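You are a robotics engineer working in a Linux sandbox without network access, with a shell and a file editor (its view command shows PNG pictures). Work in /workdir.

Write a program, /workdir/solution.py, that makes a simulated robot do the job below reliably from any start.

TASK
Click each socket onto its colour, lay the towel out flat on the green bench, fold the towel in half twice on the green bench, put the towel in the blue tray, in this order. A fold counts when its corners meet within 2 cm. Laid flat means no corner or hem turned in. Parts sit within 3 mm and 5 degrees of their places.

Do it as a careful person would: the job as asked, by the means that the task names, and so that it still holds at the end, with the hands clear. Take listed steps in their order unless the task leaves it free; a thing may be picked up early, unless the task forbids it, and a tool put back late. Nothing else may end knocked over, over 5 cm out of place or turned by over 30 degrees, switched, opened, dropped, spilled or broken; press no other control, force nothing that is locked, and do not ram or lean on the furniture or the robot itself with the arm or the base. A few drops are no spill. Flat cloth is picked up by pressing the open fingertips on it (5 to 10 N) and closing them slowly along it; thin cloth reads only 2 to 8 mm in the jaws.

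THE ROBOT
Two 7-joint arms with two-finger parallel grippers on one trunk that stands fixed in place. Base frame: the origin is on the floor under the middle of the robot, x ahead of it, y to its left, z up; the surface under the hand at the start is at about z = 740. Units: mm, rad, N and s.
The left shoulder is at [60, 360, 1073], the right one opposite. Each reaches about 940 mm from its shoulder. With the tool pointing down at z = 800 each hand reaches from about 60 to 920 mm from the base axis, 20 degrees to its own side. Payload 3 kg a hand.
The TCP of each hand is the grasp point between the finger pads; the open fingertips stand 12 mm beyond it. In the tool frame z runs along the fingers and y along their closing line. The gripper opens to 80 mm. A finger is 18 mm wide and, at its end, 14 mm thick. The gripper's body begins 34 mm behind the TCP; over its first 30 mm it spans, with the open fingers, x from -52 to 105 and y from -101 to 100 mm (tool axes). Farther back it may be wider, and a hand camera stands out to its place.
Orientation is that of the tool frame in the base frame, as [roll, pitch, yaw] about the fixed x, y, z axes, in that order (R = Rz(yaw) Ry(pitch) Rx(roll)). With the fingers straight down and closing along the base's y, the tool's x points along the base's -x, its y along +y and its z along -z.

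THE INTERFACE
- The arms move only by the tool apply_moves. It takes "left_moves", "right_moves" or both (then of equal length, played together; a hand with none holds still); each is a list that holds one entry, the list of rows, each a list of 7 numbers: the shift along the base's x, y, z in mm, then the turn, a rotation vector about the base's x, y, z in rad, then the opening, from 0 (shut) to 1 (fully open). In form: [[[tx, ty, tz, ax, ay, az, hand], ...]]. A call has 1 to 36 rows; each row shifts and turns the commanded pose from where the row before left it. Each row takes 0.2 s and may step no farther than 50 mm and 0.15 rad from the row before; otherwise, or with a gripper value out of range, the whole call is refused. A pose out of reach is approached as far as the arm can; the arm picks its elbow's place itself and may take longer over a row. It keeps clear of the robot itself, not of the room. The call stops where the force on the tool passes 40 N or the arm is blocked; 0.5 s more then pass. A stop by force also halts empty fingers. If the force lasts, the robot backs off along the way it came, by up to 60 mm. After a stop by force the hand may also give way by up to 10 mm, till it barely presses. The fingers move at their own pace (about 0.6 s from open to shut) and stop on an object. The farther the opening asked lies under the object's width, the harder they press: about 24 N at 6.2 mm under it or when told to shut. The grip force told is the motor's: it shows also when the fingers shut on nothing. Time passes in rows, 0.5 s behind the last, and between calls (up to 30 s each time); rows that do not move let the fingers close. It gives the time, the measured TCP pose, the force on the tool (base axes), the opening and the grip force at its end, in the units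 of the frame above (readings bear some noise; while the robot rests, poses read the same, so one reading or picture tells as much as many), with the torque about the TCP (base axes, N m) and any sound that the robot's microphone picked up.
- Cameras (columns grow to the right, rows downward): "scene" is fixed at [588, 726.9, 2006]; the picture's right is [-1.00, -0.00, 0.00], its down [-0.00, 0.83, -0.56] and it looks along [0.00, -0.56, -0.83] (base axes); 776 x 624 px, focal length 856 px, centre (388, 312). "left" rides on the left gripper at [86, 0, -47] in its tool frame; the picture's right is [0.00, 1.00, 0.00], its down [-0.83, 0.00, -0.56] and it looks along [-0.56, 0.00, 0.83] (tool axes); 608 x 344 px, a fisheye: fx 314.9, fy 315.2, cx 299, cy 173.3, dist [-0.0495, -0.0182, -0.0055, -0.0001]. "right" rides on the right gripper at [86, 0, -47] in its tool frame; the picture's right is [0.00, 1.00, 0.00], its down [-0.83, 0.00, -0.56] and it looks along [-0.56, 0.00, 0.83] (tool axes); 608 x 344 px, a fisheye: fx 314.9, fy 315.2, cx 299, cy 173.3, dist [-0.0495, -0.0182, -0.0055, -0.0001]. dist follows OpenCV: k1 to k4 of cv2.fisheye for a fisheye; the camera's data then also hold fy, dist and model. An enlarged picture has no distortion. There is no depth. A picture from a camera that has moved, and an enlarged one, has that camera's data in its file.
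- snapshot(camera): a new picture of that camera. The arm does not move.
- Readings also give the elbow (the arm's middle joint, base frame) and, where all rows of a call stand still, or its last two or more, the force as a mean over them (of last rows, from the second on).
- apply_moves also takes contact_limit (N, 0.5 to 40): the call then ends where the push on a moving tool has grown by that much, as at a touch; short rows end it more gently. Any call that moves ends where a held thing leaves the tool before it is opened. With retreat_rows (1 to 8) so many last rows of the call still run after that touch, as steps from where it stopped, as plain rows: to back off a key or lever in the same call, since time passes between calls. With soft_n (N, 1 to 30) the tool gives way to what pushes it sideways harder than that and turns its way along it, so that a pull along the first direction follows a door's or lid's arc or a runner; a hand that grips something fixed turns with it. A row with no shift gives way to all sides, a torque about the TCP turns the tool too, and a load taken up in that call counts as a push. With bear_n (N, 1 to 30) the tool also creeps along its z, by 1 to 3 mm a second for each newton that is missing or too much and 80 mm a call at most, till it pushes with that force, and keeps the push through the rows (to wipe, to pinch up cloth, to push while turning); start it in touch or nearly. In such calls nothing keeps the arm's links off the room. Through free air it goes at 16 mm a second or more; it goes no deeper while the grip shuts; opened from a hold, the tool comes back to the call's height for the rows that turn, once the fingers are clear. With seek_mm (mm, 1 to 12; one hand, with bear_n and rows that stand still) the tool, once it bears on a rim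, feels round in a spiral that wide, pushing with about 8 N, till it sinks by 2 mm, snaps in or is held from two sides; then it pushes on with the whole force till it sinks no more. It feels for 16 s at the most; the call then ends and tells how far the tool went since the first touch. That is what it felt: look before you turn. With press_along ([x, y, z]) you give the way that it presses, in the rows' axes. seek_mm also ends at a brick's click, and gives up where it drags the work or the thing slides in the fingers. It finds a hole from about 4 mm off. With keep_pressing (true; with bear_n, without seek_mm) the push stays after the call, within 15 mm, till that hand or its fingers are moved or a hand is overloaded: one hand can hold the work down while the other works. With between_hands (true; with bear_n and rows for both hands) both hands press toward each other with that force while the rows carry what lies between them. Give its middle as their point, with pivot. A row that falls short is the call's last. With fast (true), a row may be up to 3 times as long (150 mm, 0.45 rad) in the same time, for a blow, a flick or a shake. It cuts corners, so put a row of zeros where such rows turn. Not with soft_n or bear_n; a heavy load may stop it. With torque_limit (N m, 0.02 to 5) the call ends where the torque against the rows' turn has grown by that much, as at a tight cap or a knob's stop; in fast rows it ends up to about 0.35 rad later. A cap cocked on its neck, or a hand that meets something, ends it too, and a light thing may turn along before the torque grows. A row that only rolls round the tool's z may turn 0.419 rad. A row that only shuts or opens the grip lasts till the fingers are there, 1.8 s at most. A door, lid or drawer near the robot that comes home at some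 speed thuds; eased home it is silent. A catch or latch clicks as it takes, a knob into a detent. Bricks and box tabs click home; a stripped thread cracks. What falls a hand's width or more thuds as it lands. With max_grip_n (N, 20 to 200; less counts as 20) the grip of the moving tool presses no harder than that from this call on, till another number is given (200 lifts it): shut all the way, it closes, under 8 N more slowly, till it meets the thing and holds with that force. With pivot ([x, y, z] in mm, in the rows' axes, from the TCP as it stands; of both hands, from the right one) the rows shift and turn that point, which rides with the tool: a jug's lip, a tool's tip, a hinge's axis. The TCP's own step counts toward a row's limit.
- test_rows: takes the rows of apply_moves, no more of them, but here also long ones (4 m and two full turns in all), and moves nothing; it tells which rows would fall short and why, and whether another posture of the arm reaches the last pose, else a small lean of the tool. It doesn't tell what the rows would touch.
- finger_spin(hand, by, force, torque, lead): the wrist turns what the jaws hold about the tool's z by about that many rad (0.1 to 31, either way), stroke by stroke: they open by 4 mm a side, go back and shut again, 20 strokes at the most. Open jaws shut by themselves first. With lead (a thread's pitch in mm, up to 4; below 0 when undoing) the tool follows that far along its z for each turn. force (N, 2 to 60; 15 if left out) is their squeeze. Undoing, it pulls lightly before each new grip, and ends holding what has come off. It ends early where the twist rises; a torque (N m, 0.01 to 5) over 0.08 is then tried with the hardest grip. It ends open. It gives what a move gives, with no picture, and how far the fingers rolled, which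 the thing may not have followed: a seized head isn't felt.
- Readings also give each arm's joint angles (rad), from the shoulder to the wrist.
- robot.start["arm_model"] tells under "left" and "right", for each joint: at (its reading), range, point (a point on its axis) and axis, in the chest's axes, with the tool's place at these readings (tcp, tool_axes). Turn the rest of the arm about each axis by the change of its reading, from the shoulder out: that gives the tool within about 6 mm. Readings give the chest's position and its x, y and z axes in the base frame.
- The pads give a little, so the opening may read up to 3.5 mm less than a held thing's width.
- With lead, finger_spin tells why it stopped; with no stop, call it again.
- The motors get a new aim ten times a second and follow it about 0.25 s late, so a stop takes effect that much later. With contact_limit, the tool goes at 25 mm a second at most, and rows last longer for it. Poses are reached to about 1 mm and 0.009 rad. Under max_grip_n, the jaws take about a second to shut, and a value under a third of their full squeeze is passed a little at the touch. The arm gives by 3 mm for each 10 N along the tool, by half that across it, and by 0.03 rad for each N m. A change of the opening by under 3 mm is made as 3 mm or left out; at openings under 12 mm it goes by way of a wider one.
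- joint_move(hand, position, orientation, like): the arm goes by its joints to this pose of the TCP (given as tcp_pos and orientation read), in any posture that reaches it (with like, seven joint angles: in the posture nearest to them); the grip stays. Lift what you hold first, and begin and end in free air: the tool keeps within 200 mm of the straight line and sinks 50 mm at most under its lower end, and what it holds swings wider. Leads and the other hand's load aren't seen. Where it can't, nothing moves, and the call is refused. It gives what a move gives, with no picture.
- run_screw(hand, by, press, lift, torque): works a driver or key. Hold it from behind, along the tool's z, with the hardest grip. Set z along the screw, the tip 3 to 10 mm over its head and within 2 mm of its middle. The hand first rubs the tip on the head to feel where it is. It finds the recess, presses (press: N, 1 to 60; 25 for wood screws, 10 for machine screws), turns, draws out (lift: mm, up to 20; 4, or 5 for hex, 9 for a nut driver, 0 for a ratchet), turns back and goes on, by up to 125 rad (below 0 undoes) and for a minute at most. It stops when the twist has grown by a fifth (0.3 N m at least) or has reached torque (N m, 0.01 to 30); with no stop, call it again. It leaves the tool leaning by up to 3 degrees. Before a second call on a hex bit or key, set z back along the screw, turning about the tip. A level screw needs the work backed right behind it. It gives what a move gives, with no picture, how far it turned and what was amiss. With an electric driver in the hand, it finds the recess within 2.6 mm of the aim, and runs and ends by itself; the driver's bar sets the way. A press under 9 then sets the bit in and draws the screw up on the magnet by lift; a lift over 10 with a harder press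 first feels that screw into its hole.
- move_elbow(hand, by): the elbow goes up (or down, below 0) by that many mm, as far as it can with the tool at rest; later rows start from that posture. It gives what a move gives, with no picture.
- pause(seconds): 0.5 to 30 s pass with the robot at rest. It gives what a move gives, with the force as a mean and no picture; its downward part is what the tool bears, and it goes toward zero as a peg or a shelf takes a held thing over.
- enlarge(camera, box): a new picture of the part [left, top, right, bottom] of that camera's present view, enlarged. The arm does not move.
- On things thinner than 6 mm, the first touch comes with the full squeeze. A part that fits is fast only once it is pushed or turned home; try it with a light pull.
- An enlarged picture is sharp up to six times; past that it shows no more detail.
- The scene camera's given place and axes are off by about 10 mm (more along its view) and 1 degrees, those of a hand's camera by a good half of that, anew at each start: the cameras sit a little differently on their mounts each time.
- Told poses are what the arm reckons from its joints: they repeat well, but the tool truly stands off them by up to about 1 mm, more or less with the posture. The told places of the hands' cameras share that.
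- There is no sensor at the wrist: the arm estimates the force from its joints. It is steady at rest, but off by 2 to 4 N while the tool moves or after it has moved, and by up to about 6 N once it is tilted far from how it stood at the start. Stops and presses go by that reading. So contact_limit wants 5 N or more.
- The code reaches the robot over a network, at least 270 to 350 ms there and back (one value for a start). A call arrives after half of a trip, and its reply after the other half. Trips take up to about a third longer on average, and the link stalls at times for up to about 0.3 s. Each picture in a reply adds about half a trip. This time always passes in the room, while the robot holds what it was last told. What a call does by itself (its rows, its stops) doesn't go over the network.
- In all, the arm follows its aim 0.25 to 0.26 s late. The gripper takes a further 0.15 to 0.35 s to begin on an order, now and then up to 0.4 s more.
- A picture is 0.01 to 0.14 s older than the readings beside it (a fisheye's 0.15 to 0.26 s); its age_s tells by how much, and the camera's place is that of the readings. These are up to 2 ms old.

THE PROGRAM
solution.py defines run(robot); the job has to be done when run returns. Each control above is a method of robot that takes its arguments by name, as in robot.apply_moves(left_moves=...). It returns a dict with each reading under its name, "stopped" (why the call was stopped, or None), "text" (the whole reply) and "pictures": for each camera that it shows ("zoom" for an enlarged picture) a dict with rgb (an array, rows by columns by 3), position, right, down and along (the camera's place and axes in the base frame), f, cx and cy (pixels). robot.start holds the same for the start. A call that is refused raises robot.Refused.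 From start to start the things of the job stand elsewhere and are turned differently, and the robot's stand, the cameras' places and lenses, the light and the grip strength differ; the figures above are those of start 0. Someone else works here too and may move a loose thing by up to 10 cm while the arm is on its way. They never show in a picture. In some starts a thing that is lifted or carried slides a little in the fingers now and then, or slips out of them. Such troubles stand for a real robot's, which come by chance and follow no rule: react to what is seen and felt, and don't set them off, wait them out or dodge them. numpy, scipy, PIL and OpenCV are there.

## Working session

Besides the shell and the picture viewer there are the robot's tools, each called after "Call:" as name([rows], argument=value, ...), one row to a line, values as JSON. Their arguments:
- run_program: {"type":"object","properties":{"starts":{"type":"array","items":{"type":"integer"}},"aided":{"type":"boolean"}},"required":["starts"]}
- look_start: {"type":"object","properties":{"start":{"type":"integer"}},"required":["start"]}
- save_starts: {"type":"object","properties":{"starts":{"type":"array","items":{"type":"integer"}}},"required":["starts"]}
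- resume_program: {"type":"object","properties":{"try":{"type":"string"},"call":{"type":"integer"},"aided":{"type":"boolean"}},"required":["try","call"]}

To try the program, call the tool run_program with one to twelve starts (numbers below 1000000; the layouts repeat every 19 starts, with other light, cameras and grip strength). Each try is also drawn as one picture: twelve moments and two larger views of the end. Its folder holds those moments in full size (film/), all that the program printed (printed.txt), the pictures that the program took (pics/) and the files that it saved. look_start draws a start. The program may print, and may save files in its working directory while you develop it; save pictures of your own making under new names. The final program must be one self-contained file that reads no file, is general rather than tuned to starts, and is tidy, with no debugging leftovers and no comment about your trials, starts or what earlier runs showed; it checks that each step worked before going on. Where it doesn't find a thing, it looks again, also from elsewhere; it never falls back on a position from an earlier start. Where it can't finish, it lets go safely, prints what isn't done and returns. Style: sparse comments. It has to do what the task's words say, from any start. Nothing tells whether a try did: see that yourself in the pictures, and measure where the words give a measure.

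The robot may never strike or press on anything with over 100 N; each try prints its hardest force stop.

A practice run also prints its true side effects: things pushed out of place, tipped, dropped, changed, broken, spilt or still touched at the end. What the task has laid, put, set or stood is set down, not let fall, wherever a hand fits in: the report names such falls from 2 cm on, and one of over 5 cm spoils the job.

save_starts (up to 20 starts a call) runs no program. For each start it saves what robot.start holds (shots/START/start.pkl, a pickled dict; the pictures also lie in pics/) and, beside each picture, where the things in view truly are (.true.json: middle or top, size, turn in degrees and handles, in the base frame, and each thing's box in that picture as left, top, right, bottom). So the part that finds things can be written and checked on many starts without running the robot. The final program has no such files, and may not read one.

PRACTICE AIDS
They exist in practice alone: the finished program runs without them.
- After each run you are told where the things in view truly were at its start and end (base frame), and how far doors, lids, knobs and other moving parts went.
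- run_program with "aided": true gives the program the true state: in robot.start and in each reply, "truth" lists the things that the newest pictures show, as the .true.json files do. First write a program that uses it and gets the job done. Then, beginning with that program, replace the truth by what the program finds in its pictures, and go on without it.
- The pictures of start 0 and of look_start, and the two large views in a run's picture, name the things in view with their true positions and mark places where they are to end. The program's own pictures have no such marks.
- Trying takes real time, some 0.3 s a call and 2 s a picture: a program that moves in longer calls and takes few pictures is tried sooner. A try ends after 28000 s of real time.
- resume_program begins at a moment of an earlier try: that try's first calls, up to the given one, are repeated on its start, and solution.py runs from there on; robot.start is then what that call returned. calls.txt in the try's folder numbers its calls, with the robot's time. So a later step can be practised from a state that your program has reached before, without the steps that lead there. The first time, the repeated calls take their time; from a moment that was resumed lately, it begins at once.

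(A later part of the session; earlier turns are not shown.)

```bash
cd /workdir; cat src/40_sockets.py src/50_arms.py
```

```text
# ---------------------------------------------------------------- the sockets

LENGTH, BAND = 32.0, 20.0
LIKELY, CERTAIN = 0.22, 0.45
RADII = np.array([[7.9, 6.5, 4.4], [7.9, 7.4, 5.1], [8.7, 8.7, 6.2], [9.2, 9.1, 6.8],
                  [10.3, 10.3, 7.4], [11.4, 11.5, 8.7], [12.7, 12.8, 9.7], [14.8, 14.4, 11.2]])


class Socket:
    """A socket by the middle of its coloured end (foot) and the way from there to its chrome end."""

    def __init__(self, colour, foot, axis, score=0.0):
        self.colour, self.foot, self.axis, self.score = colour, foot, axis, score
        self.radius = RADII[colour, 0]
        self.middle = foot + axis * LENGTH / 2
        self.stands = axis[2] > 0.7

    def span(self, closing=(0, 1, 0)):
        """Its width between fingers that close along this line."""
        return LENGTH if abs(self.axis @ closing) > 0.7 else 2 * self.radius

    def hull(self, margin=0.0):
        frame = frame_along(self.axis)
        rim = [frame[:, :2] @ way(a) * (self.radius + margin) for a in np.arange(12) * np.pi / 6]
        return np.array([self.foot + r + self.axis * h for r in rim for h in (-margin, LENGTH + margin)])


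def socket_model(colour, from_top):
    """Edge points, their tangents and points of the colour; x is toward the viewer, z along the socket."""
    band, top, bore = RADII[colour]
    front, whole = np.linspace(-1.3, 1.3, 9), np.arange(16) * np.pi / 8
    arcs = [(band, 0, front), (top, BAND, front), (top, LENGTH, whole), (bore, LENGTH, whole)]
    if not from_top:
        arcs = [(top, LENGTH - 0.5, front), (band, BAND, front), (band, 0, whole), (4.2, 0, whole)]
    arcs.append((band, 9.5, front[2:7]))
    points = [[*r * way(a), h] for r, h, angles in arcs for a in angles]
    tangents = [[*across(way(a)), 0] for _, _, angles in arcs for a in angles]
    for h in np.linspace(2, LENGTH - 2, 8):
        points += [[0.7, side * (band if h < BAND else top), h] for side in (-1, 1)]
        tangents += [[0, 0, 1]] * 2
    paint = [[*band * way(a), h] for a in (-0.9, -0.3, 0.3, 0.9) for h in (3, 7, 11, 15)]
    chrome = [[*top * way(a), h] for a in (-0.7, 0, 0.7) for h in (25, 29)]
    return np.array(points), np.array(tangents, float), np.array(paint + chrome)


def socket_scores(views, colour, feet, axes, sharpness):
    """How well sockets at these poses match the pictures' edges and colours, from 0 to about 1."""
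    models = [np.array(part) for part in zip(socket_model(colour, False), socket_model(colour, True))]
    edges = edge_weight = tint = tint_weight = 0
    for view in views:
        if not view.sees(feet[::7] + axes[::7] * LENGTH / 2).any():
            continue
        to_camera = view.p - feet - axes * LENGTH / 2
        height = (to_camera * axes).sum(1)
        toward = unit(to_camera - height[:, None] * axes)
        frames = np.stack([toward, np.cross(axes, toward), axes], 1)
        points, tangents, faces = (m[(height > 0).astype(int)] @ frames for m in models)
        scale = view.scale(feet[0])
        uv = view.project(points + feet[:, None])
        du, dv = np.moveaxis(view.project(points + feet[:, None] + 0.1 * tangents) - uv, -1, 0) / (0.1 * scale)
        length = np.hypot(du, dv) + 1e-6
        field = view.sample(uv, view.edge_field(sharpness * scale))
        edges += ((field[..., 0] * (dv * dv - du * du) - field[..., 1] * 2 * du * dv) / length).sum(1)
        edge_weight += (view.sample(uv, view.free) * length).sum(1)
        uv = view.project(faces + feet[:, None])
        side_on = (unit(to_camera) * toward).sum(1, keepdims=True)
        weight = view.sample(uv, view.free) * ramp(side_on, 0.1, 0.4)
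        rgb = view.sample(uv)
        like, contrast = likeness(rgb, colour) * weight, 0.5
        if COLOURS[colour] == "white":
            shade = rgb.sum(2) / (np.median(rgb[:, :16].sum(2), axis=1, keepdims=True) + 1)
            like, contrast = like * ramp(np.abs(shade - 1), 0.4, 0.2), 0.5 * (axes[:, 2] < 0.5)
        tint += like[:, :16].mean(1) - contrast * like[:, 16:].mean(1)
        tint_weight += weight[:, :16].mean(1)
    if np.isscalar(edges):
        return np.zeros(len(feet))
    return edges / (edge_weight + 10) * (0.3 + 0.7 * ramp((tint + 0.05) / (tint_weight + 0.1), 0, 0.8))


def best_socket(views, colour, middles, axes, sharpness):
    """The best of all pairs of these middles and axes."""
    middles, axes = np.repeat(middles, len(axes), 0), np.tile(axes, (len(middles), 1))
    feet = middles - axes * LENGTH / 2
    scores = socket_scores(views, colour, feet, axes, sharpness)
    k = scores.argmax()
    return Socket(colour, feet[k], axes[k], scores[k])


def refine_socket(views, socket, reach=3.0):
    for span, step, turn in ((reach, 1.0, 0.1), (1.0, 0.25, 0.03)):
        axes = [socket.axis] if socket.stands else [rot(UP * a * turn) @ socket.axis for a in range(-3, 4)]
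        socket = best_socket(views, socket.colour, socket.middle + lattice(span, step), np.array(axes), 0.2 + 0.4 * step)
    return socket


def socket_near(views, colour, xy, grounds, may_lean=False):
    """The best socket round a place, on one of these levels: standing, lying or upside down."""
    level = np.array([at(way(a), 0) for a in np.arange(24) * np.pi / 12])
    kinds = [(LENGTH / 2, UP[None], 2.0, CERTAIN), (RADII[colour, 0], level, 3.0, LIKELY + 0.08), (LENGTH / 2, -UP[None], 2.0, LIKELY)]
    if may_lean:
        kinds += [(LENGTH / 2 + 3, unit(level[::2] * slant + UP), 2.5, CERTAIN) for slant in (0.25, 0.45, 0.7)]
    found = []
    for height, axes, step, enough in kinds:
        for ground in grounds:
            rough = best_socket(views, colour, at(xy, ground + height) + lattice(15, step), axes, 0.5 * step)
            found.append(refine_socket(views, rough) if rough.score > 0.08 else rough)
        if max(s.score for s in found) > enough:
            break
    return max(found, key=lambda s: s.score)


def socket_hints(views, grid, colour):
    """Maps that peak where a socket of this colour may be."""
    tint = rings = seen = 0
    radius = RADII[colour, 1:, None] / grid.cell
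    angles = np.arange(24) * np.pi / 12
    for view in views:
        rgb, free = view.flatten(grid, BOARD + 6)
        like = likeness(rgb, colour) * free
        if COLOURS[colour] == "white":
            like *= rgb.min(2) / 255
        elif COLOURS[colour] != "green":
            large = cv2.morphologyEx(np.uint8(blur(like, 2) > 0.3), cv2.MORPH_OPEN, disc((RADII[colour, 0] + 8) / grid.cell))
            like *= 1 - cv2.dilate(large, disc(25 / grid.cell))
        tint += cv2.morphologyEx(blur(like, 5 / grid.cell), cv2.MORPH_TOPHAT, np.ones((int(50 / grid.cell),) * 2))
        seen += free
        if COLOURS[colour] == "white":
            rgb, free = view.flatten(grid, BOARD + LENGTH)
            field = blur(edge_ways(rgb), 0.8) * free[..., None]
            for r in radius:
                for a in angles:
                    rings += cv2.warpAffine(field @ way(2 * a), np.c_[np.eye(2), r * way(a)], grid.shape[::-1])
    seen = blur(seen, 3) + 0.5
    return [tint / seen] + ([] if np.isscalar(rings) else [rings / seen])
# ---------------------------------------------------------------- the arms

def bearing(hand, p):
    return heading([p[0] - 60, p[1] - 360 * SIDE[hand]])


def wrist_angle(hand, p, yaw):
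    """The yaw as the wrist would turn to it, and how far that is from the middle of its range."""
    middle = bearing(hand, p) - 0.785 * SIDE[hand]
    return middle + wrap(yaw - middle), abs(wrap(yaw - middle))


def lean_and_yaw(hand, p, axes):
    lean = turn_between(-UP, axes[:, 2])
    return np.r_[lean, wrist_angle(hand, p, heading(-(rot(-lean) @ axes)[:, 0]))[0]]


def skeleton(hand, p, axes):
    """Balls (x, y, z, radius) that stand for an arm with its elbow up, and how far its wrist is from its shoulder."""
    shoulder = np.array([60.0, 360 * SIDE[hand], 1073])
    flange = p - 207 * axes[:, 2]
    wrist = flange + 88 * unit(np.cross(axes[:, 2], np.cross(shoulder - flange, axes[:, 2])))
    span = norm(wrist - shoulder)
    along = np.clip((span ** 2 + 327 ** 2 - 393 ** 2) / (2 * span), -327, 327)
    frame = frame_along(wrist - shoulder, UP)
    elbow = shoulder + frame @ [np.sqrt(327 ** 2 - along ** 2), 0, along]
    limbs = ((p + axes @ [0, -75, -65], p + axes @ [0, 75, -65], 32), (p, p + axes @ [85, 0, -80], 30),
             (p - 130 * axes[:, 2], p - 230 * axes[:, 2], 55), (flange, wrist, 62), (wrist, elbow, 72), (elbow, shoulder, 70))
    return np.concatenate([np.c_[np.linspace(a, b, 8), [radius] * 8] for a, b, radius in limbs]), span


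def in_reach(hand, p, axes, margin=0.0):
    return 228 + margin < skeleton(hand, p, axes)[1] < 703 - margin


def eased(hand, p, axes):
    """The pose, leaned as little as will do, so that the wrist is neither too far from the shoulder nor too near."""
    hinge = at(across(way(bearing(hand, p))), 0)
    for lean in sorted(np.arange(-0.7, 0.71, 0.05), key=abs):
        if 245 < skeleton(hand, p, rot(lean * hinge) @ axes)[1] < 690:
            return p, rot(lean * hinge) @ axes
    return p, axes


def arms_apart(poses):
    """The least distance between the arms at these poses."""
    a, b = (skeleton(hand, *poses[hand][:2])[0] for hand in HANDS)
    return (np.linalg.norm(a[:, None, :3] - b[:, :3], axis=2) - a[:, 3:] - b[:, 3]).min()


def clearance(p, axes, opening, obstacles):
    """The least distance of the gripper from the bench and from a cloud of points."""
    gap = opening / 2
    boxes = np.array([[[-9, gap, -20], [9, gap + 15, 12.5]], [[-13, gap, -34], [13, gap + 30, -17]],
                      [[-24, 0, -150], [24, 102, -34]], [[-52, 0, -150], [-24, 50, -49]],
                      [[24, 0, -150], [96, 30, -50]], [[24, 0, -150], [106, 30, -62]]])
    local = (obstacles - p) @ axes
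    local[:, 1] = np.abs(local[:, 1])
    outside = np.maximum(np.maximum(boxes[:, :1] - local, local - boxes[:, 1:]), 0)
    corners = np.concatenate([box_corners(low * [1, 0, 1] - high * [0, 1, 0], high) for low, high in boxes])
    return min(np.linalg.norm(outside, axis=2).min(initial=99), (p + corners @ axes.T)[:, 2].min() - BENCH + 3)


class Arms:
    """Both arms and the cameras. A goal is (position, axes, opening in mm); None or nothing keeps what is."""

    def __init__(self, robot):
        self.robot, self.now = robot, robot.start
        self.opening = {hand: min(80.0, self.width(hand)) for hand in HANDS}
        self.mounts = {camera: np.zeros(6) for camera in ("scene",) + HANDS}
        self.eyes = {}
        for hand in HANDS:
            p, axes = self.pose(hand)
            eye, eye_axes = camera_pose(robot.start["pictures"][hand])
            self.eyes[hand] = (axes.T @ (eye - p), axes.T @ eye_axes)

    @property
    def clock(self):
        return self.now["clock"]

    def pose(self, hand):
        return self.tcp(hand), Rotation.from_euler("xyz", self.now[hand + "_orientation"]).as_matrix()

    def tcp(self, hand):
        return np.array(self.now[hand + "_tcp_pos"], float)

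    def width(self, hand):
        return self.now[hand + "_gripper_width"]

    def plan(self, goals, step):
        goals = {hand: g if isinstance(g, list) else [g] for hand, g in goals.items()}
        state = {hand: (*self.pose(hand), self.opening[hand]) for hand in goals}
        rows = {hand: [] for hand in goals}
        for legs in zip(*goals.values()):
            spans, steps = {}, 1
            for hand, leg in zip(goals, legs):
                old = state[hand]
                new = state[hand] = tuple(o if n is None else n for o, n in zip(old, (*leg, None, None, None)))
                a, b = lean_and_yaw(hand, *old[:2]), lean_and_yaw(hand, *new[:2])
                spans[hand] = (new[0] - old[0], a, b)
                steps = max(steps, norm(new[0] - old[0]) / step, (norm(b[:3] - a[:3]) + abs(b[3] - a[3])) / 0.14)
            steps = int(np.ceil(steps))
            for hand, (shift, a, b) in spans.items():
                turns = [rot(q[:3]) @ tool(q[3]) for q in np.linspace(a, b, steps + 1)]
                rows[hand] += [[*shift / steps, *rotvec(s @ r.T), state[hand][2] / 80] for r, s in zip(turns, turns[1:])]
        return rows

    def play(self, rows, **options):
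        """Plays the rows; gives the reason if they were stopped."""
        for first in range(0, len(next(iter(rows.values()))), 36):
            part = {hand: [[float(x) for x in row] for row in r[first:first + 36]] for hand, r in rows.items()}
            self.now = self.robot.apply_moves(**{hand + "_moves": [r] for hand, r in part.items()}, **options)
            self.opening.update({hand: 80 * r[-1][6] for hand, r in part.items()})
            if self.now["stopped"]:
                return self.now["stopped"]
        return None

    def move(self, goals, step=45.0, **options):
        return self.play(self.plan(goals, step), **options)

    def go(self, hand, *goals, step=45.0):
        """A move of one hand that has to arrive."""
        self.travel({hand: list(goals)}, step)

    def travel(self, goals, step=45.0):
        ends = {hand: [goal[0] for goal in legs if goal[0] is not None][-1] for hand, legs in goals.items()}
        for _ in range(2):
            stopped = self.move(goals, step)
            miss = max(norm(self.tcp(hand) - end) for hand, end in ends.items())
            if stopped or miss < 3 or miss > 20:
                break
            goals = {hand: (end,) for hand, end in ends.items()}
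        if stopped or miss > 6:
            raise Trouble(f"a hand did not get through: {stopped or 'out of reach'}")

    def grip(self, hands, openings, **options):
        return self.play({hand: [[0] * 6 + [o / 80] for o in openings] for hand in hands}, **options)

    def wait(self, seconds):
        self.now = self.robot.pause(seconds=seconds)

    def reaches(self, hand, *goals):
        """Whether the last goal is in reach by way of the others."""
        steps = np.array(self.plan({hand: list(goals)}, 45.0)[hand])
        rows = []
        for part in np.array_split(steps, min(len(steps), 36)):
            turn = np.linalg.multi_dot([np.eye(3)] + [rot(row[3:6]) for row in part[::-1]])
            rows.append([float(x) for x in (*part[:, :3].sum(0), *rotvec(turn), 1)])
        try:
            return "would fall short" not in self.robot.test_rows(**{hand + "_moves": [rows]})["text"]
        except self.robot.Refused:
            return False

    def rise(self, hand, z):
        if self.tcp(hand)[2] < z:
            self.move({hand: (at(self.tcp(hand), z),)})

    def park(self, *hands):
        """Takes hands up and aside, out of each other's way."""
        self.move({hand: [(at(self.tcp(hand), max(self.tcp(hand)[2], BENCH + 150)),),
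                          (at((400, 560 * SIDE[hand]), BENCH + 330), tool(), 80)] for hand in hands})

    def straighten(self, hand):
        """Brings an arm whose elbow has wandered back to the upright posture; the hand has to be in free air."""
        p, axes = self.pose(hand)
        joints, side, aim = self.now[hand + "_joint angles"], SIDE[hand], bearing(hand, p)
        elbow = skeleton(hand, p, axes)[0][39, :3]
        if norm(elbow - self.now[hand + "_elbow"]) < 60 and abs(joints[2]) < 1.2:
            return
        lean = np.arctan2((elbow[:2] - [60, 360 * side]) @ way(aim), elbow[2] - 1073) - 0.255
        like = [-side * aim, lean, 0, joints[3], 0, np.pi - lean - joints[3], side * (lean_and_yaw(hand, p, axes)[3] - aim)]
        try:
            self.now = self.robot.joint_move(hand=hand, position=p.tolist(), orientation=self.now[hand + "_orientation"],
                                             like=[float(q) for q in like])
        except self.robot.Refused as refused:
            note("REFUSED", refused)
            self.now = self.robot.move_elbow(hand=hand, by=300)
        note("straightened", hand, np.array(joints), np.array(self.now[hand + "_joint angles"]), norm(elbow - self.now[hand + "_elbow"]))

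    def viewpoint(self, hand, point, yaw, pitch, distance):
        """The pose from which the hand's camera looks straight at a point."""
        axes = tool(yaw, pitch)
        eye, eye_axes = self.eyes[hand]
        return point - axes @ (eye + distance * eye_axes[:, 2]), axes

    def look(self, camera, point, radius):
        """An enlarged picture of a ball round a point, with the fingers marked as hiding what is behind them."""
        picture = self.robot.start["pictures"][camera]
        eye, eye_axes = camera_pose(picture)
        if camera in HANDS:
            p, axes = self.pose(camera)
            eye, eye_axes = p + axes @ self.eyes[camera][0], axes @ self.eyes[camera][1]
        q = (point - eye) @ eye_axes
        off = np.arctan2(norm(q[:2]), q[2])
        off = off * (1 + picture["dist"][0] * off ** 2) if camera in HANDS else np.tan(off)
        size = np.array(picture["rgb"].shape[1::-1])
        half = picture["f"] * np.arctan2(radius, norm(q))
        middle = np.clip([picture["cx"], picture["cy"]] + picture["f"] * off * unit(q[:2]), 10, size - 10)
        box = np.r_[np.maximum(middle - half, 0), np.minimum(middle + half, size)]
        reply = self.robot.enlarge(camera=camera, box=[int(b) for b in box])
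        view = View(reply["pictures"]["zoom"], camera, self.mounts[camera])
        if camera in HANDS:
            gap, margin = self.width(camera) / 2, 0.5 if self.mounts[camera].any() else 6.0
            finger = np.r_[box_corners([-9 - margin, gap - margin, -20], [9 + margin, gap + 15 + margin, 12 + margin]),
                           box_corners([-14, gap + 10, -40], [14, gap + 36, -34])]
            for side in (1, -1):
                view.hide(p + finger * [1, side, 1] @ axes.T)
        return view
```

```bash
cd /workdir; cat src/60_socket_job.py src/90_run.py
```

```text
# ---------------------------------------------------------------- clicking the sockets on

GRIP_HEIGHT = 22.0
CARRY = PAD_LEVEL + LENGTH + 40
PRESS = 27.0
FEW_STANCES = ((0, 0.1, 330), (0, 0, 160), (-0.9, -0.2, 240), (-1.7, 0.3, 180), (-1.4, 0.1, 350))
MANY_STANCES = ((0, 0, 360), (0.7, 0.5, 260), (0.8, 0, 135), (0, 0, 135), (-0.8, 0, 135), (-1.6, 0, 135),
                (-2.3, 0, 135), (-1.57, 0.55, 260), (-1.2, 0, 360))


class SocketJob:
    def __init__(self, arms):
        self.arms = arms
        self.hand = self.main_hand = self.rail = self.board = None
        self.loose, self.seated, self.perched = {}, set(), set()
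        self.mistaken = []

    def run(self):
        self.calibrate()
        tries = np.zeros(8)
        for _ in range(20):
            if self.arms.clock > GIVE_UP / 2:
                break
            try:
                self.survey()
                if len(self.seated) == 8:
                    return
                for colour in sorted(self.perched):
                    self.press_home(colour)
                while self.loose:
                    colour = min(self.loose, key=lambda c: (tries[c] + 2 * (not self.loose[c].stands), -self.rail.seat(c)[0]))
                    tries[colour] += 1
                    if tries[colour] > 14:
                        raise Trouble("a socket will not go on")
                    self.handle(self.loose[colour])
            except Trouble as trouble:
                note("TROUBLE", trouble)
                self.let_go()
        self.survey()
        if len(self.seated) < 8:
            raise Trouble("sockets not clicked on: " + ", ".join(COLOURS[c] for c in range(8) if c not in self.seated))

    # -- looking

    def find_rail(self):
        arms = self.arms
        for ahead, aside in ((0, 0), (220, 0), (100, 200), (100, -150)):
            arms.move({h: [(at(arms.tcp(h), max(arms.tcp(h)[2], BENCH + 150)),),
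                           (at((430 + ahead, (280 + aside) * SIDE[h]), BENCH + 360), tool(0, 0.35), 80)] for h in HANDS})
            views = [arms.look(h, at(arms.tcp(h) + [90, 0, 0], BENCH), 300) for h in HANDS]
            self.rail, pads = spot_rail(views, Grid([200, -750], [1100, 750], 3.0), np.radians(np.arange(0, 360, 2.0)))
            note("spotted", self.rail.p, pads)
            if pads > 3.8:
                self.hand = self.main_hand = self.main_hand or ("left" if self.rail.p[1] > -100 else "right")
                self.find_board(views)
                return
        raise Trouble("the socket rail was not found")

    def find_board(self, views):
        grid = Grid(self.rail.p - 420, self.rail.p + 420, 3.0)
        evidence = seen = 0
        for view in views:
            rgb, free = view.flatten(grid, BOARD)
            hue, sat, val = hue_sat_val(rgb)
            wood = ramp(np.abs(hue - 38), 16, 10) * ramp(sat, 0.28, 0.36)
            evidence += (np.maximum(ramp(sat, 0.24, 0.17), wood) * ramp(val, 0.2, 0.3) - bench_likeness(rgb)) * free
            seen += free
        evidence = evidence / np.maximum(seen, 1) * ~grid.paint(self.rail.outline(3))
        self.board, score = grid.find_rectangle(evidence, np.array([170.0, 90.0]), np.radians(np.arange(-45, 46, 1.5)))
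        note("board", self.board.middle, self.board.angle * 57.3, score)

    def views_of(self, hand, point, stances, breadth=0.6, offsets=((0, 0, 0),)):
        """Pictures of a place from several (yaw, pitch, distance) stances."""
        views = []
        for yaw, pitch, distance in stances:
            p, axes = self.arms.viewpoint(hand, point, yaw * SIDE[hand], pitch, distance)
            here = self.arms.tcp(hand)
            self.arms.move({hand: [(at(here, max(here[2], CARRY)),), (at(p, max(p[2], CARRY)), axes), (p,)]})
            views += [self.arms.look(hand, point + offset, breadth * distance) for offset in offsets]
        return views

    def calibrate(self):
        """Works out how the hand cameras truly sit, from pictures of the rail; it has to lie still meanwhile."""
        arms = self.arms
        for _ in range(3):
            arms.mounts.update({hand: np.zeros(6) for hand in HANDS})
            self.find_rail()
            views = []
            for hand in sorted(HANDS, key=lambda h: h == self.hand):
                arms.park(other_hand(hand))
                views += self.views_of(hand, self.rail.p, MANY_STANCES if hand == self.hand else FEW_STANCES)
            self.rail, agree = fit_rail(views, self.rail, [30, 30, 10, 0.3, 0.3, 0.3], (4, 4, 2, 1, 1), arms.mounts)
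            if self.rail.up[2] > 0.9997 and abs(self.rail.p[2] - PAD_LEVEL) < 5:
                self.rail.p[2] = PAD_LEVEL
                self.rail, agree = fit_rail(views, self.rail, [30, 30, 0.02, 0.3, 0.3, 0.3], (2, 1, 1), arms.mounts)
            worst = min(rail_match([view], [self.rail])[0] for view in views)
            note("rail", self.rail.p, self.rail.up * 57.3, agree, *[arms.mounts[h] * [1, 1, 1, 57, 57, 57] for h in HANDS], worst)
            if agree > 1500 and worst > 0.35:
                return
        if agree < 1000:
            raise Trouble("the cameras could not be checked against the rail")

    def on_stud(self, colour, height=0.0):
        return Socket(colour, self.rail.seat(colour) + height * self.rail.up, self.rail.up)

    def track_rail(self, views, afresh=False, held=None):
        """Fits the rail to pictures, leaving out what the sockets hide; tells whether it is plainly there.

        Afresh, it may lie anywhere near and at another tilt; otherwise it has only slid a little.
        """
        rail = self.rail
        if afresh:
            grid = Grid(rail.p - 320, rail.p + 320, 2.0)
            seen, _ = spot_rail(views, grid, heading(rail.axes[:, 0]) + np.radians(np.arange(-60, 61)))
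            rails = [rail, match_rail(views, rail, 6, False), match_rail(views, seen, 15, True)]
            rail = rails[(rail_match(views, rails) + [0.06, 0.04, 0]).argmax()]
        saved = [view.free.copy() for view in views]
        for view in views:
            for socket in [Socket(c, rail.seat(c), rail.up) for c in self.seated | self.perched] + ([held] if held else []):
                view.hide(socket.hull(1.5))
        if afresh:
            rail, agree = fit_rail(views, rail, [9, 9, 3, 0.2, 0.2, 0.1], (3, 3, 2, 1))
            if rail.up[2] > 0.9997 and abs(rail.p[2] - PAD_LEVEL) < 3:
                level = Rail(at(rail.p, PAD_LEVEL), rot([0, 0, heading(rail.axes[:, 0])]))
                rail, agree = fit_rail(views, level, [9, 9, 0.02, 1e-4, 1e-4, 0.1], (2, 1))
        else:
            rail, agree = fit_rail(views, match_rail(views, rail, 8, False), [5, 5, 0.02, 1e-4, 1e-4, 0.01], (3, 1.5, 1))
        match = rail_match(views, [rail])[0]
        for view, free in zip(views, saved):
            view.free = free
        note("track", rail.p - self.rail.p, rail.up * 57.3, agree, match)
        if agree > 14 * len(views) and match > 0.55:
            self.rail = rail
            return True
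        return False

    def survey(self):
        """Finds the rail, the board and every socket afresh."""
        self.use(self.main_hand)
        for turn in (0, 0.3, -0.3):
            middle = at((2 * self.board.middle + self.rail.p[:2]) / 3 + [0, 30 * SIDE[self.hand]], BOARD)
            stances = [(yaw + turn, 0.05, 350) for yaw in (0, -0.8, -1.57)]
            views = self.views_of(self.hand, middle, stances, 0.47, ((-105, 0, 0), (105, 0, 0)))
            if self.track_rail(views, afresh=True):
                break
            self.find_rail()
            self.arms.park(other_hand(self.hand))
        else:
            raise Trouble("the socket rail was lost")
        self.arms.straighten(self.hand)
        self.find_board(views)
        self.loose, self.seated, self.perched = {}, set(), set()
        for colour in range(8):
            self.judge(views, colour)
        self.find_loose(views, Grid(middle - 330, middle + 330, 1.5))
        for offset in ((0, 250), (250, 100), (0, -300), (250, -200), (250, 350), (-150, 0)):
            if self.missing():
                centre = middle + [offset[0], offset[1] * SIDE[self.hand], 0]
                views = self.views_of(self.hand, centre, ((0, 0, 350), (-0.9, 0, 350)), 0.47, ((-105, 0, 0), (105, 0, 0)))
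                self.find_loose(views, Grid(centre - 280, centre + 280, 1.5))
        if self.missing():
            views = self.views_of(self.hand, self.rail.p, stances, 0.3, ((-85, 0, 0), (85, 0, 0)))
            self.hide_fitted(views)
            for colour in self.missing():
                self.pick_likeliest(views, colour, self.rail.place([[x, 0, 0] for x in (STUDS[colour], *range(-150, 151, 30))]), True)

    def missing(self):
        return sorted(set(range(8)) - self.seated - self.perched - set(self.loose))

    def judge(self, views, colour):
        """Notes whether a socket is clicked on its stud, only perched on it, or not there."""
        middles = np.array([self.on_stud(colour, h).middle for h in np.arange(-4, 13, 0.5)])
        socket = best_socket(views, colour, middles, self.rail.up[None], 0.5)
        height = (socket.foot - self.rail.seat(colour)) @ self.rail.up
        note("judge", COLOURS[colour], height, socket.score)
        self.seated.discard(colour)
        self.perched.discard(colour)
        if socket.score > LIKELY:
            (self.seated if height < 2.2 else self.perched).add(colour)

    def hide_fitted(self, views):
        for view in views:
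            for colour in self.seated | self.perched:
                view.hide(self.on_stud(colour).hull(1))
            view.fields.clear()

    def find_loose(self, views, grid):
        for view in views:
            view.hide(self.rail.hull())
        self.hide_fitted(views)
        for colour in self.missing():
            allowed = ~grid.paint(self.rail.outline(3))
            for socket in self.loose.values():
                allowed &= np.linalg.norm(grid.xy - socket.middle[:2], axis=2) > 20
            peaks = [grid.peaks(hint * allowed, 7, 25) for hint in socket_hints(views, grid, colour)]
            self.pick_likeliest(views, colour, [xy for rank in zip_longest(*peaks) for xy in rank if xy is not None])

    def pick_likeliest(self, views, colour, spots, on_rail=False):
        """Notes the best match round these spots; places that have proved wrong count for less."""
        best = Socket(colour, np.zeros(3), UP)
        for rank, xy in enumerate(spots):
            if best.score < (CERTAIN if rank < 4 or on_rail else LIKELY + 0.1):
                socket = socket_near(views, colour, xy, [xy[2]] if on_rail else self.grounds(xy), on_rail)
                doubts = sum(s.colour == colour and norm(s.middle - socket.middle) < 25 for s in self.mistaken)
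                socket.score -= 0.08 * (not socket.stands) + 0.1 * min(doubts, 2)
                best = max(best, socket, key=lambda s: s.score)
        note("found", COLOURS[colour], best.foot, best.axis, best.score, on_rail)
        if best.score > LIKELY:
            self.loose[colour] = best

    def grounds(self, xy):
        outside = self.board.outside(xy)
        return [BOARD] * int(outside < 20) + [BENCH] * int(outside > -20)

    # -- planning

    def obstacles(self, without):
        board = Grid(self.board.middle - 200, self.board.middle + 200, 5.0).points(BOARD).reshape(-1, 3)
        rail = self.rail.place([[x, y, 0 if y else STUD_HEIGHT] for x in np.linspace(-1, 1, 67) * RAIL[0]
                                for y in (-RAIL[1], -12, 0, 12, RAIL[1])])
        sockets = [s for s in self.loose.values() if s.colour != without] + [self.on_stud(c) for c in self.seated | self.perched]
        rims = [np.linspace(s.hull()[::2], s.hull()[1::2], 5).reshape(-1, 3) for s in sockets]
        return np.concatenate([board[self.board.outside(board) < 0] - 2.5 * UP, rail] + rims)

    def grasps(self, hand, socket, others, to_stand):
        """Poses in which to take a socket, the most direct first: so as to stand it up, or else to lay it elsewhere."""
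        options = []
        if abs(socket.axis[2]) > 0.7:
            if socket.stands != to_stand:
                return []
            pitches = (0, 0.3, -0.3, 0.55, -0.55) if socket.stands else (-0.6,)
            for yaw, pitch, higher in product(np.arange(-np.pi, np.pi, 0.15), pitches, (0, 4)):
                cost = 0.6 * abs(wrap(yaw + 0.3 * SIDE[hand])) + 0.3 * higher + 8 * abs(pitch) + 2 * (pitch != 0)
                options.append((cost, socket.middle + (GRIP_HEIGHT - LENGTH / 2 + higher) * UP, tool(yaw, pitch)))
        else:
            slanted = ((-0.6, 20, np.pi), (0.87, 27, 0), (-0.45, 22, np.pi), (0.75, 28, 0))
            steep = product((0, 0.3, -0.3), (16, 8, 24), (0, np.pi))
            for (pitch, along, turn), higher in product(slanted if to_stand else steep, (0, 2)):
                p = socket.foot + along * socket.axis + (max((17.0 if pitch else 14.5) - socket.radius, 0) + higher) * UP
                options.append((len(options) * (1 if to_stand else 0.2), p, tool(heading(socket.axis) + turn, pitch)))
            by_ends = [] if to_stand else product((0, 0.3, -0.3), (0, 4, -4), (np.pi / 2, -np.pi / 2))
            for pitch, aside, turn in by_ends:
                p = socket.middle + at(aside * across(socket.axis), max((17.0 if pitch else 14.5) - socket.radius, 0))
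                options.append((len(options) * 0.2 + 5, p, tool(heading(socket.axis) + turn, pitch)))
        rated = []
        for cost, p, axes in options:
            room = clearance(p, axes, socket.span(axes[:, 1]) + 10, others[np.linalg.norm(others - p, axis=1) < 150])
            if room > 0 and wrist_angle(hand, p, lean_and_yaw(hand, p, axes)[3])[1] < 2.95:
                rated.append((cost + 2 * max(5 - room, 0), p, axes))
        return [option[1:] for option in sorted(rated, key=lambda option: option[0])]

    def use(self, hand):
        if hand != self.hand:
            self.arms.park(self.hand)
            self.hand = hand

    def choose_grasp(self, socket):
        """The best grasp in reach; the other hand steps in where the main one has none."""
        others = self.obstacles(socket.colour)
        for to_stand, hand in product((True, False), (self.main_hand, other_hand(self.main_hand))):
            tested = []
            for p, axes in self.grasps(hand, socket, others, to_stand):
                if (len(tested) < 30 and all(norm(rotvec(axes @ other.T)) > 0.1 + 0.15 * socket.stands for other in tested)
                        and in_reach(hand, p, axes, -35)):
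                    tested.append(axes)
                    self.use(hand)
                    if self.arms.reaches(hand, *self.approach(p, axes), (p,), (p - at(12 * way(bearing(hand, p)), 0),)):
                        return p, axes, to_stand
        raise Trouble(f"no way to take the {COLOURS[socket.colour]} socket")

    def approach(self, p, axes, opening=None):
        hover = p - 45 * axes[:, 2]
        high = max(hover[2], CARRY + 10)
        here = self.arms.tcp(self.hand)
        return (at(here, max(here[2], high)),), (at(hover, high), axes, opening), (hover,)

    # -- handling

    def handle(self, socket):
        p, axes, to_stand = self.choose_grasp(socket)
        arms, hand = self.arms, self.hand
        note("##", COLOURS[socket.colour], p, lean_and_yaw(hand, p, axes), hand, to_stand)
        span = socket.span(axes[:, 1])
        opening = span + 10
        arms.go(hand, *self.approach(p, axes, opening + 20))
        view = arms.look(hand, socket.middle, 45)
        seen = refine_socket([view], socket, 5)
        note("close", seen.middle - socket.middle, seen.axis, seen.score)
        if seen.score < LIKELY:
            self.mistaken.append(socket)
            raise Trouble("the socket is not where it was")
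        axes = rot(turn_between(socket.axis, seen.axis)) @ axes
        p = p + seen.middle - socket.middle
        arms.go(hand, (p - 28 * axes[:, 2], axes, opening + 4), step=20)
        if arms.move({hand: [(p - 20 * axes[:, 2], None, opening), (p,)]}, step=5, contact_limit=9):
            raise Trouble("the fingers met something")
        arms.grip([hand], [0] * 3)
        if abs(arms.width(hand) - span + 0.5) > 3:
            raise Trouble("the socket is not in the fingers")
        del self.loose[socket.colour]
        p, axes = arms.pose(hand)
        axis = unit(seen.axis @ axes * ([0, 1, 0] if span == LENGTH else [1, 0, 1]))
        held = Socket(socket.colour, (seen.middle - p) @ axes * [1, 0, 1] - LENGTH / 2 * axis, axis)
        arms.go(hand, (p + 12 * UP,), (at(p, CARRY + 10),), step=30)
        if held.axis[2] < -0.97 and hand == self.main_hand:
            self.click_on(held)
        else:
            self.set_down(held, to_stand)

    def in_hand(self, held):
        """Looks how the held socket (given in the tool's frame) now sits in the fingers."""
        p, axes = self.arms.pose(self.hand)
        view = self.arms.look(self.hand, p + axes @ held.middle, 32)
        fits = []
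        for turning in (range(1), range(-4, 5)):
            best = Socket(held.colour, p + axes @ held.foot, axes @ held.axis)
            for slide, turn, sharpness in ((1.5, 0.1, 0.7), (0.5, 0.035, 0.3)):
                steps = np.array([best.axis * along + np.cross(best.axis, axes[:, 1]) * aside
                                  for along in range(-6, 7) for aside in (-1, 0, 1)]) * slide
                turns = np.array([rot(axes[:, 1] * k * turn) @ best.axis for k in turning])
                best = best_socket([view], held.colour, best.middle + steps, turns, sharpness)
            fits.append(best)
        # A turn between the pads hardly shows from the camera, so it has to fit far better.
        best = fits[int(fits[1].score > 1.8 * fits[0].score)]
        seen = Socket(held.colour, (best.foot - p) @ axes, best.axis @ axes, best.score)
        note("in hand", held.foot, seen.foot, seen.axis, seen.score)
        shifted = norm(seen.foot - held.foot) > 2.5 or norm(seen.axis - held.axis) > 0.09
        return seen if shifted and seen.score > LIKELY else held

    def pose_for(self, held, foot, axis, yaw):
        """The tool pose that puts the held socket's foot at a place, with its axis along the given one."""
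        axes = rot(turn_between(UP, axis)) @ tool(yaw) @ rot(turn_between(held.axis, -UP))
        return foot - axes @ held.foot, axes

    def click_on(self, held):
        arms, hand, colour = self.arms, self.hand, held.colour

        def above(height):
            return self.pose_for(held, self.on_stud(colour, height).foot, self.rail.up, self.rail_yaw())

        def offset():
            return (arms.tcp(hand) - above(0)[0]) @ self.rail.axes

        def find_stud():
            p, axes = arms.pose(hand)
            view = arms.look(hand, self.rail.seat(colour) - 15 * at(way(self.rail_yaw()), 0), 75)
            return self.track_rail([view], held=Socket(colour, p + axes @ held.foot, axes @ held.axis))

        for attempt in range(5):
            if norm(offset()[:2]) > 10:
                arms.go(hand, (at(above(50)[0], max(above(50)[0][2], CARRY + 10)), above(0)[1]), above(26))
            else:
                arms.go(hand, above(32), above(26), step=15)
            held = self.in_hand(held)
            if held.axis[2] > -0.96 or held.foot[2] < 16:
                break
            if not find_stud():
                self.refind_rail()
                continue
            for height in (6, 4.5, 3, 2):
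                arms.move({hand: above(STUD_HEIGHT + height)}, step=10)
                if norm(offset()[:2]) < 0.45:
                    break
            arms.move({hand: above(-1)}, step=2, contact_limit=7)
            snapped = self.snapped()
            note("touch at", offset())
            for seek in ({}, {"seek_mm": 4.0}, {})[attempt > 0:]:
                if not snapped:
                    arms.grip([hand], [0] * (2 if seek else 4), bear_n=PRESS if seek or offset()[2] < 8.7 else 14,
                              press_along=[float(x) for x in -self.rail.up], **seek)
                    snapped = self.snapped()
                    note("pressed to", offset(), seek, snapped)
            if offset()[2] < -2:
                arms.move({hand: (arms.tcp(hand) - offset()[2] * self.rail.up,)}, step=3)
            if not snapped:
                find_stud()
                held = self.in_hand(held)
                note("pressed at", offset())
            if snapped or norm(offset()[:2]) < 2.5 and offset()[2] < 6.5 and arms.pose(hand)[1] @ held.axis @ self.rail.up > 0.985:
                self.release(held, arms.tcp(hand) + 45 * self.rail.up)
                self.check_seat(colour)
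                if colour in self.perched:
                    self.press_home(colour)
                if colour not in self.seated:
                    raise Trouble("the socket is not on its stud")
                return
            if attempt and offset()[2] > 10.5:
                break
        arms.rise(hand, CARRY + 10)
        self.set_down(held, True)

    def rail_yaw(self):
        return wrap(2 * heading(self.rail.axes[:, 0])) / 2

    def snapped(self):
        return any(sound in str(self.arms.now.get("heard")) for sound in ("snap", "click"))

    def refind_rail(self):
        views = self.views_of(self.hand, self.rail.p, ((-1.57, 0.2, 340), (-0.7, 0, 340), (0, 0, 340)), 0.7)
        if self.track_rail(views, afresh=True):
            self.find_board(views)

    def release(self, held, clear):
        opening = held.span() + 12
        self.arms.grip([self.hand], [opening])
        self.arms.move({self.hand: (clear, None, opening)}, step=15)

    def check_seat(self, colour):
        self.arms.grip([self.hand], [60])
        view = self.arms.look(self.hand, self.on_stud(colour).middle, 70)
        self.seated.add(colour)
        self.track_rail([view])
        self.judge([view], colour)

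    def press_home(self, colour):
        """Pushes a perched socket down with the shut fingertips."""
        arms, hand, up = self.arms, self.hand, self.rail.up
        axes = rot(turn_between(UP, up)) @ tool(self.rail_yaw())
        top = self.rail.seat(colour) + (LENGTH + 12.5) * up
        arms.go(hand, *self.approach(top + 15 * up, axes, 4), (top + 15 * up,))
        arms.move({hand: (top - 2 * up,)}, step=2, contact_limit=6)
        arms.grip([hand], [4] * 8, bear_n=PRESS)
        arms.go(hand, (top + 12 * up,), (top + 25 * up,), step=4)
        self.check_seat(colour)

    def free_places(self, held, to_stand):
        """Where and how turned the held socket can be set down with room to take it again, the handiest first."""
        others = self.obstacles(held.colour)
        tall = others[others[:, 2] > BOARD]
        main, side = self.main_hand, SIDE[self.main_hand]
        best = self.rail.p[:2] + [0, 110 * side]
        spots = Grid(self.board.middle - 200, self.board.middle + 200, 20.0).xy.reshape(-1, 2)
        spots = spots[(self.board.outside(spots) < -28) & (np.linalg.norm(spots - [60, 360 * side], axis=1) > 340)]
        room = np.array([np.linalg.norm(tall[:, :2] - xy, axis=1).min() for xy in spots])
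        spots = spots[np.argsort(np.linalg.norm(spots - best, axis=1) + 10 * np.maximum(55 - room, 0))]

        def suits(place, yaw):
            pose = self.pose_for(held, place.foot, place.axis, yaw)
            if np.linalg.norm(tall - place.middle, axis=1).min() < held.radius + 16 or clearance(*pose, held.span() + 14, tall) < 4.5:
                return False
            if to_stand:
                return clearance(*pose, held.span() + 14, others) > 2
            return any(in_reach(main, *grasp, 20) for grasp in self.grasps(main, place, others, True)[:2])

        yaws = [-0.8, -1.57, 0, -2.3, 0.8, 1.57, -3.1] if held.axis[0] < 0 else [0, -1.57, 1.57, -0.8, 0.8, -2.3, -3.1]
        for yaw in np.array(yaws) * SIDE[self.hand]:
            axis = UP if to_stand else unit(at(tool(yaw) @ held.axis, 0))
            places = (Socket(held.colour, at(xy, BOARD + (LENGTH / 2 if to_stand else held.radius)) - LENGTH / 2 * axis, axis)
                      for xy in spots)
            yield from ((place, yaw) for place in islice((place for place in places if suits(place, yaw)), 0, 12, 4))

    def set_down(self, held, to_stand):
        arms, hand = self.arms, self.hand
        for place, yaw in self.free_places(held, to_stand):
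            p, axes = self.pose_for(held, place.foot, place.axis, yaw)
            if arms.reaches(hand, (at(p, CARRY + 25), axes), (p,), (p - 45 * axes[:, 2],)):
                break
        else:
            raise Trouble("no room to set a socket down")
        arms.go(hand, (at(arms.tcp(hand), CARRY + 25),), (at(p, CARRY + 25), axes))
        arms.go(hand, (p + 25 * UP, axes), (p + 12 * UP,), step=20)
        arms.move({hand: (p - 14 * UP,)}, step=2, contact_limit=5)
        note("set down", arms.tcp(hand) - p)
        self.release(held, arms.tcp(hand) - 40 * axes[:, 2] + 10 * UP)
        arms.grip([hand], [80])
        self.use(self.main_hand)
        views = self.views_of(self.hand, place.middle, ((0, 0, 210), (-1.2, 0, 210)), 0.3)
        socket = socket_near(views, held.colour, place.middle, [BOARD])
        note("stands", socket.foot, socket.axis, socket.score)
        if socket.score < LIKELY:
            raise Trouble("the socket did not stay where it was set")
        self.loose[held.colour] = socket

    def let_go(self):
        """Gets the hand empty and clear after a mishap."""
        arms, hand = self.arms, self.hand
        p, axes = arms.pose(hand)
        if arms.opening[hand] < 1 and arms.width(hand) > 8:
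            arms.move({hand: (at(p, max(p[2] - 20, BENCH + 60)),)}, step=10, contact_limit=6)
            arms.move({hand: (at(p, BENCH + 12),)}, step=3, contact_limit=6)
        arms.grip([hand], [min(max(arms.opening[hand], arms.width(hand) + 10), 80)])
        arms.move({hand: (arms.tcp(hand) - 35 * axes[:, 2],)}, step=15)
        arms.rise(hand, CARRY + 30)
        arms.grip([hand], [80])




# ---------------------------------------------------------------- the job

def run(robot):
    arms = Arms(robot)
    sockets = SocketJob(arms)
    try:
        sockets.run()
    except Trouble as trouble:
        print(f"Not done: the sockets ({trouble}) and the towel.")
    else:
        towel = TowelJob(arms, sockets.rail, sockets.board)
        for name, step in (("the towel", towel.run), ("putting the tray back", towel.return_tray)):
            try:
                step()
            except Trouble as trouble:
                print(f"Not done: {name} ({trouble}).")
    arms.park(*HANDS)
```

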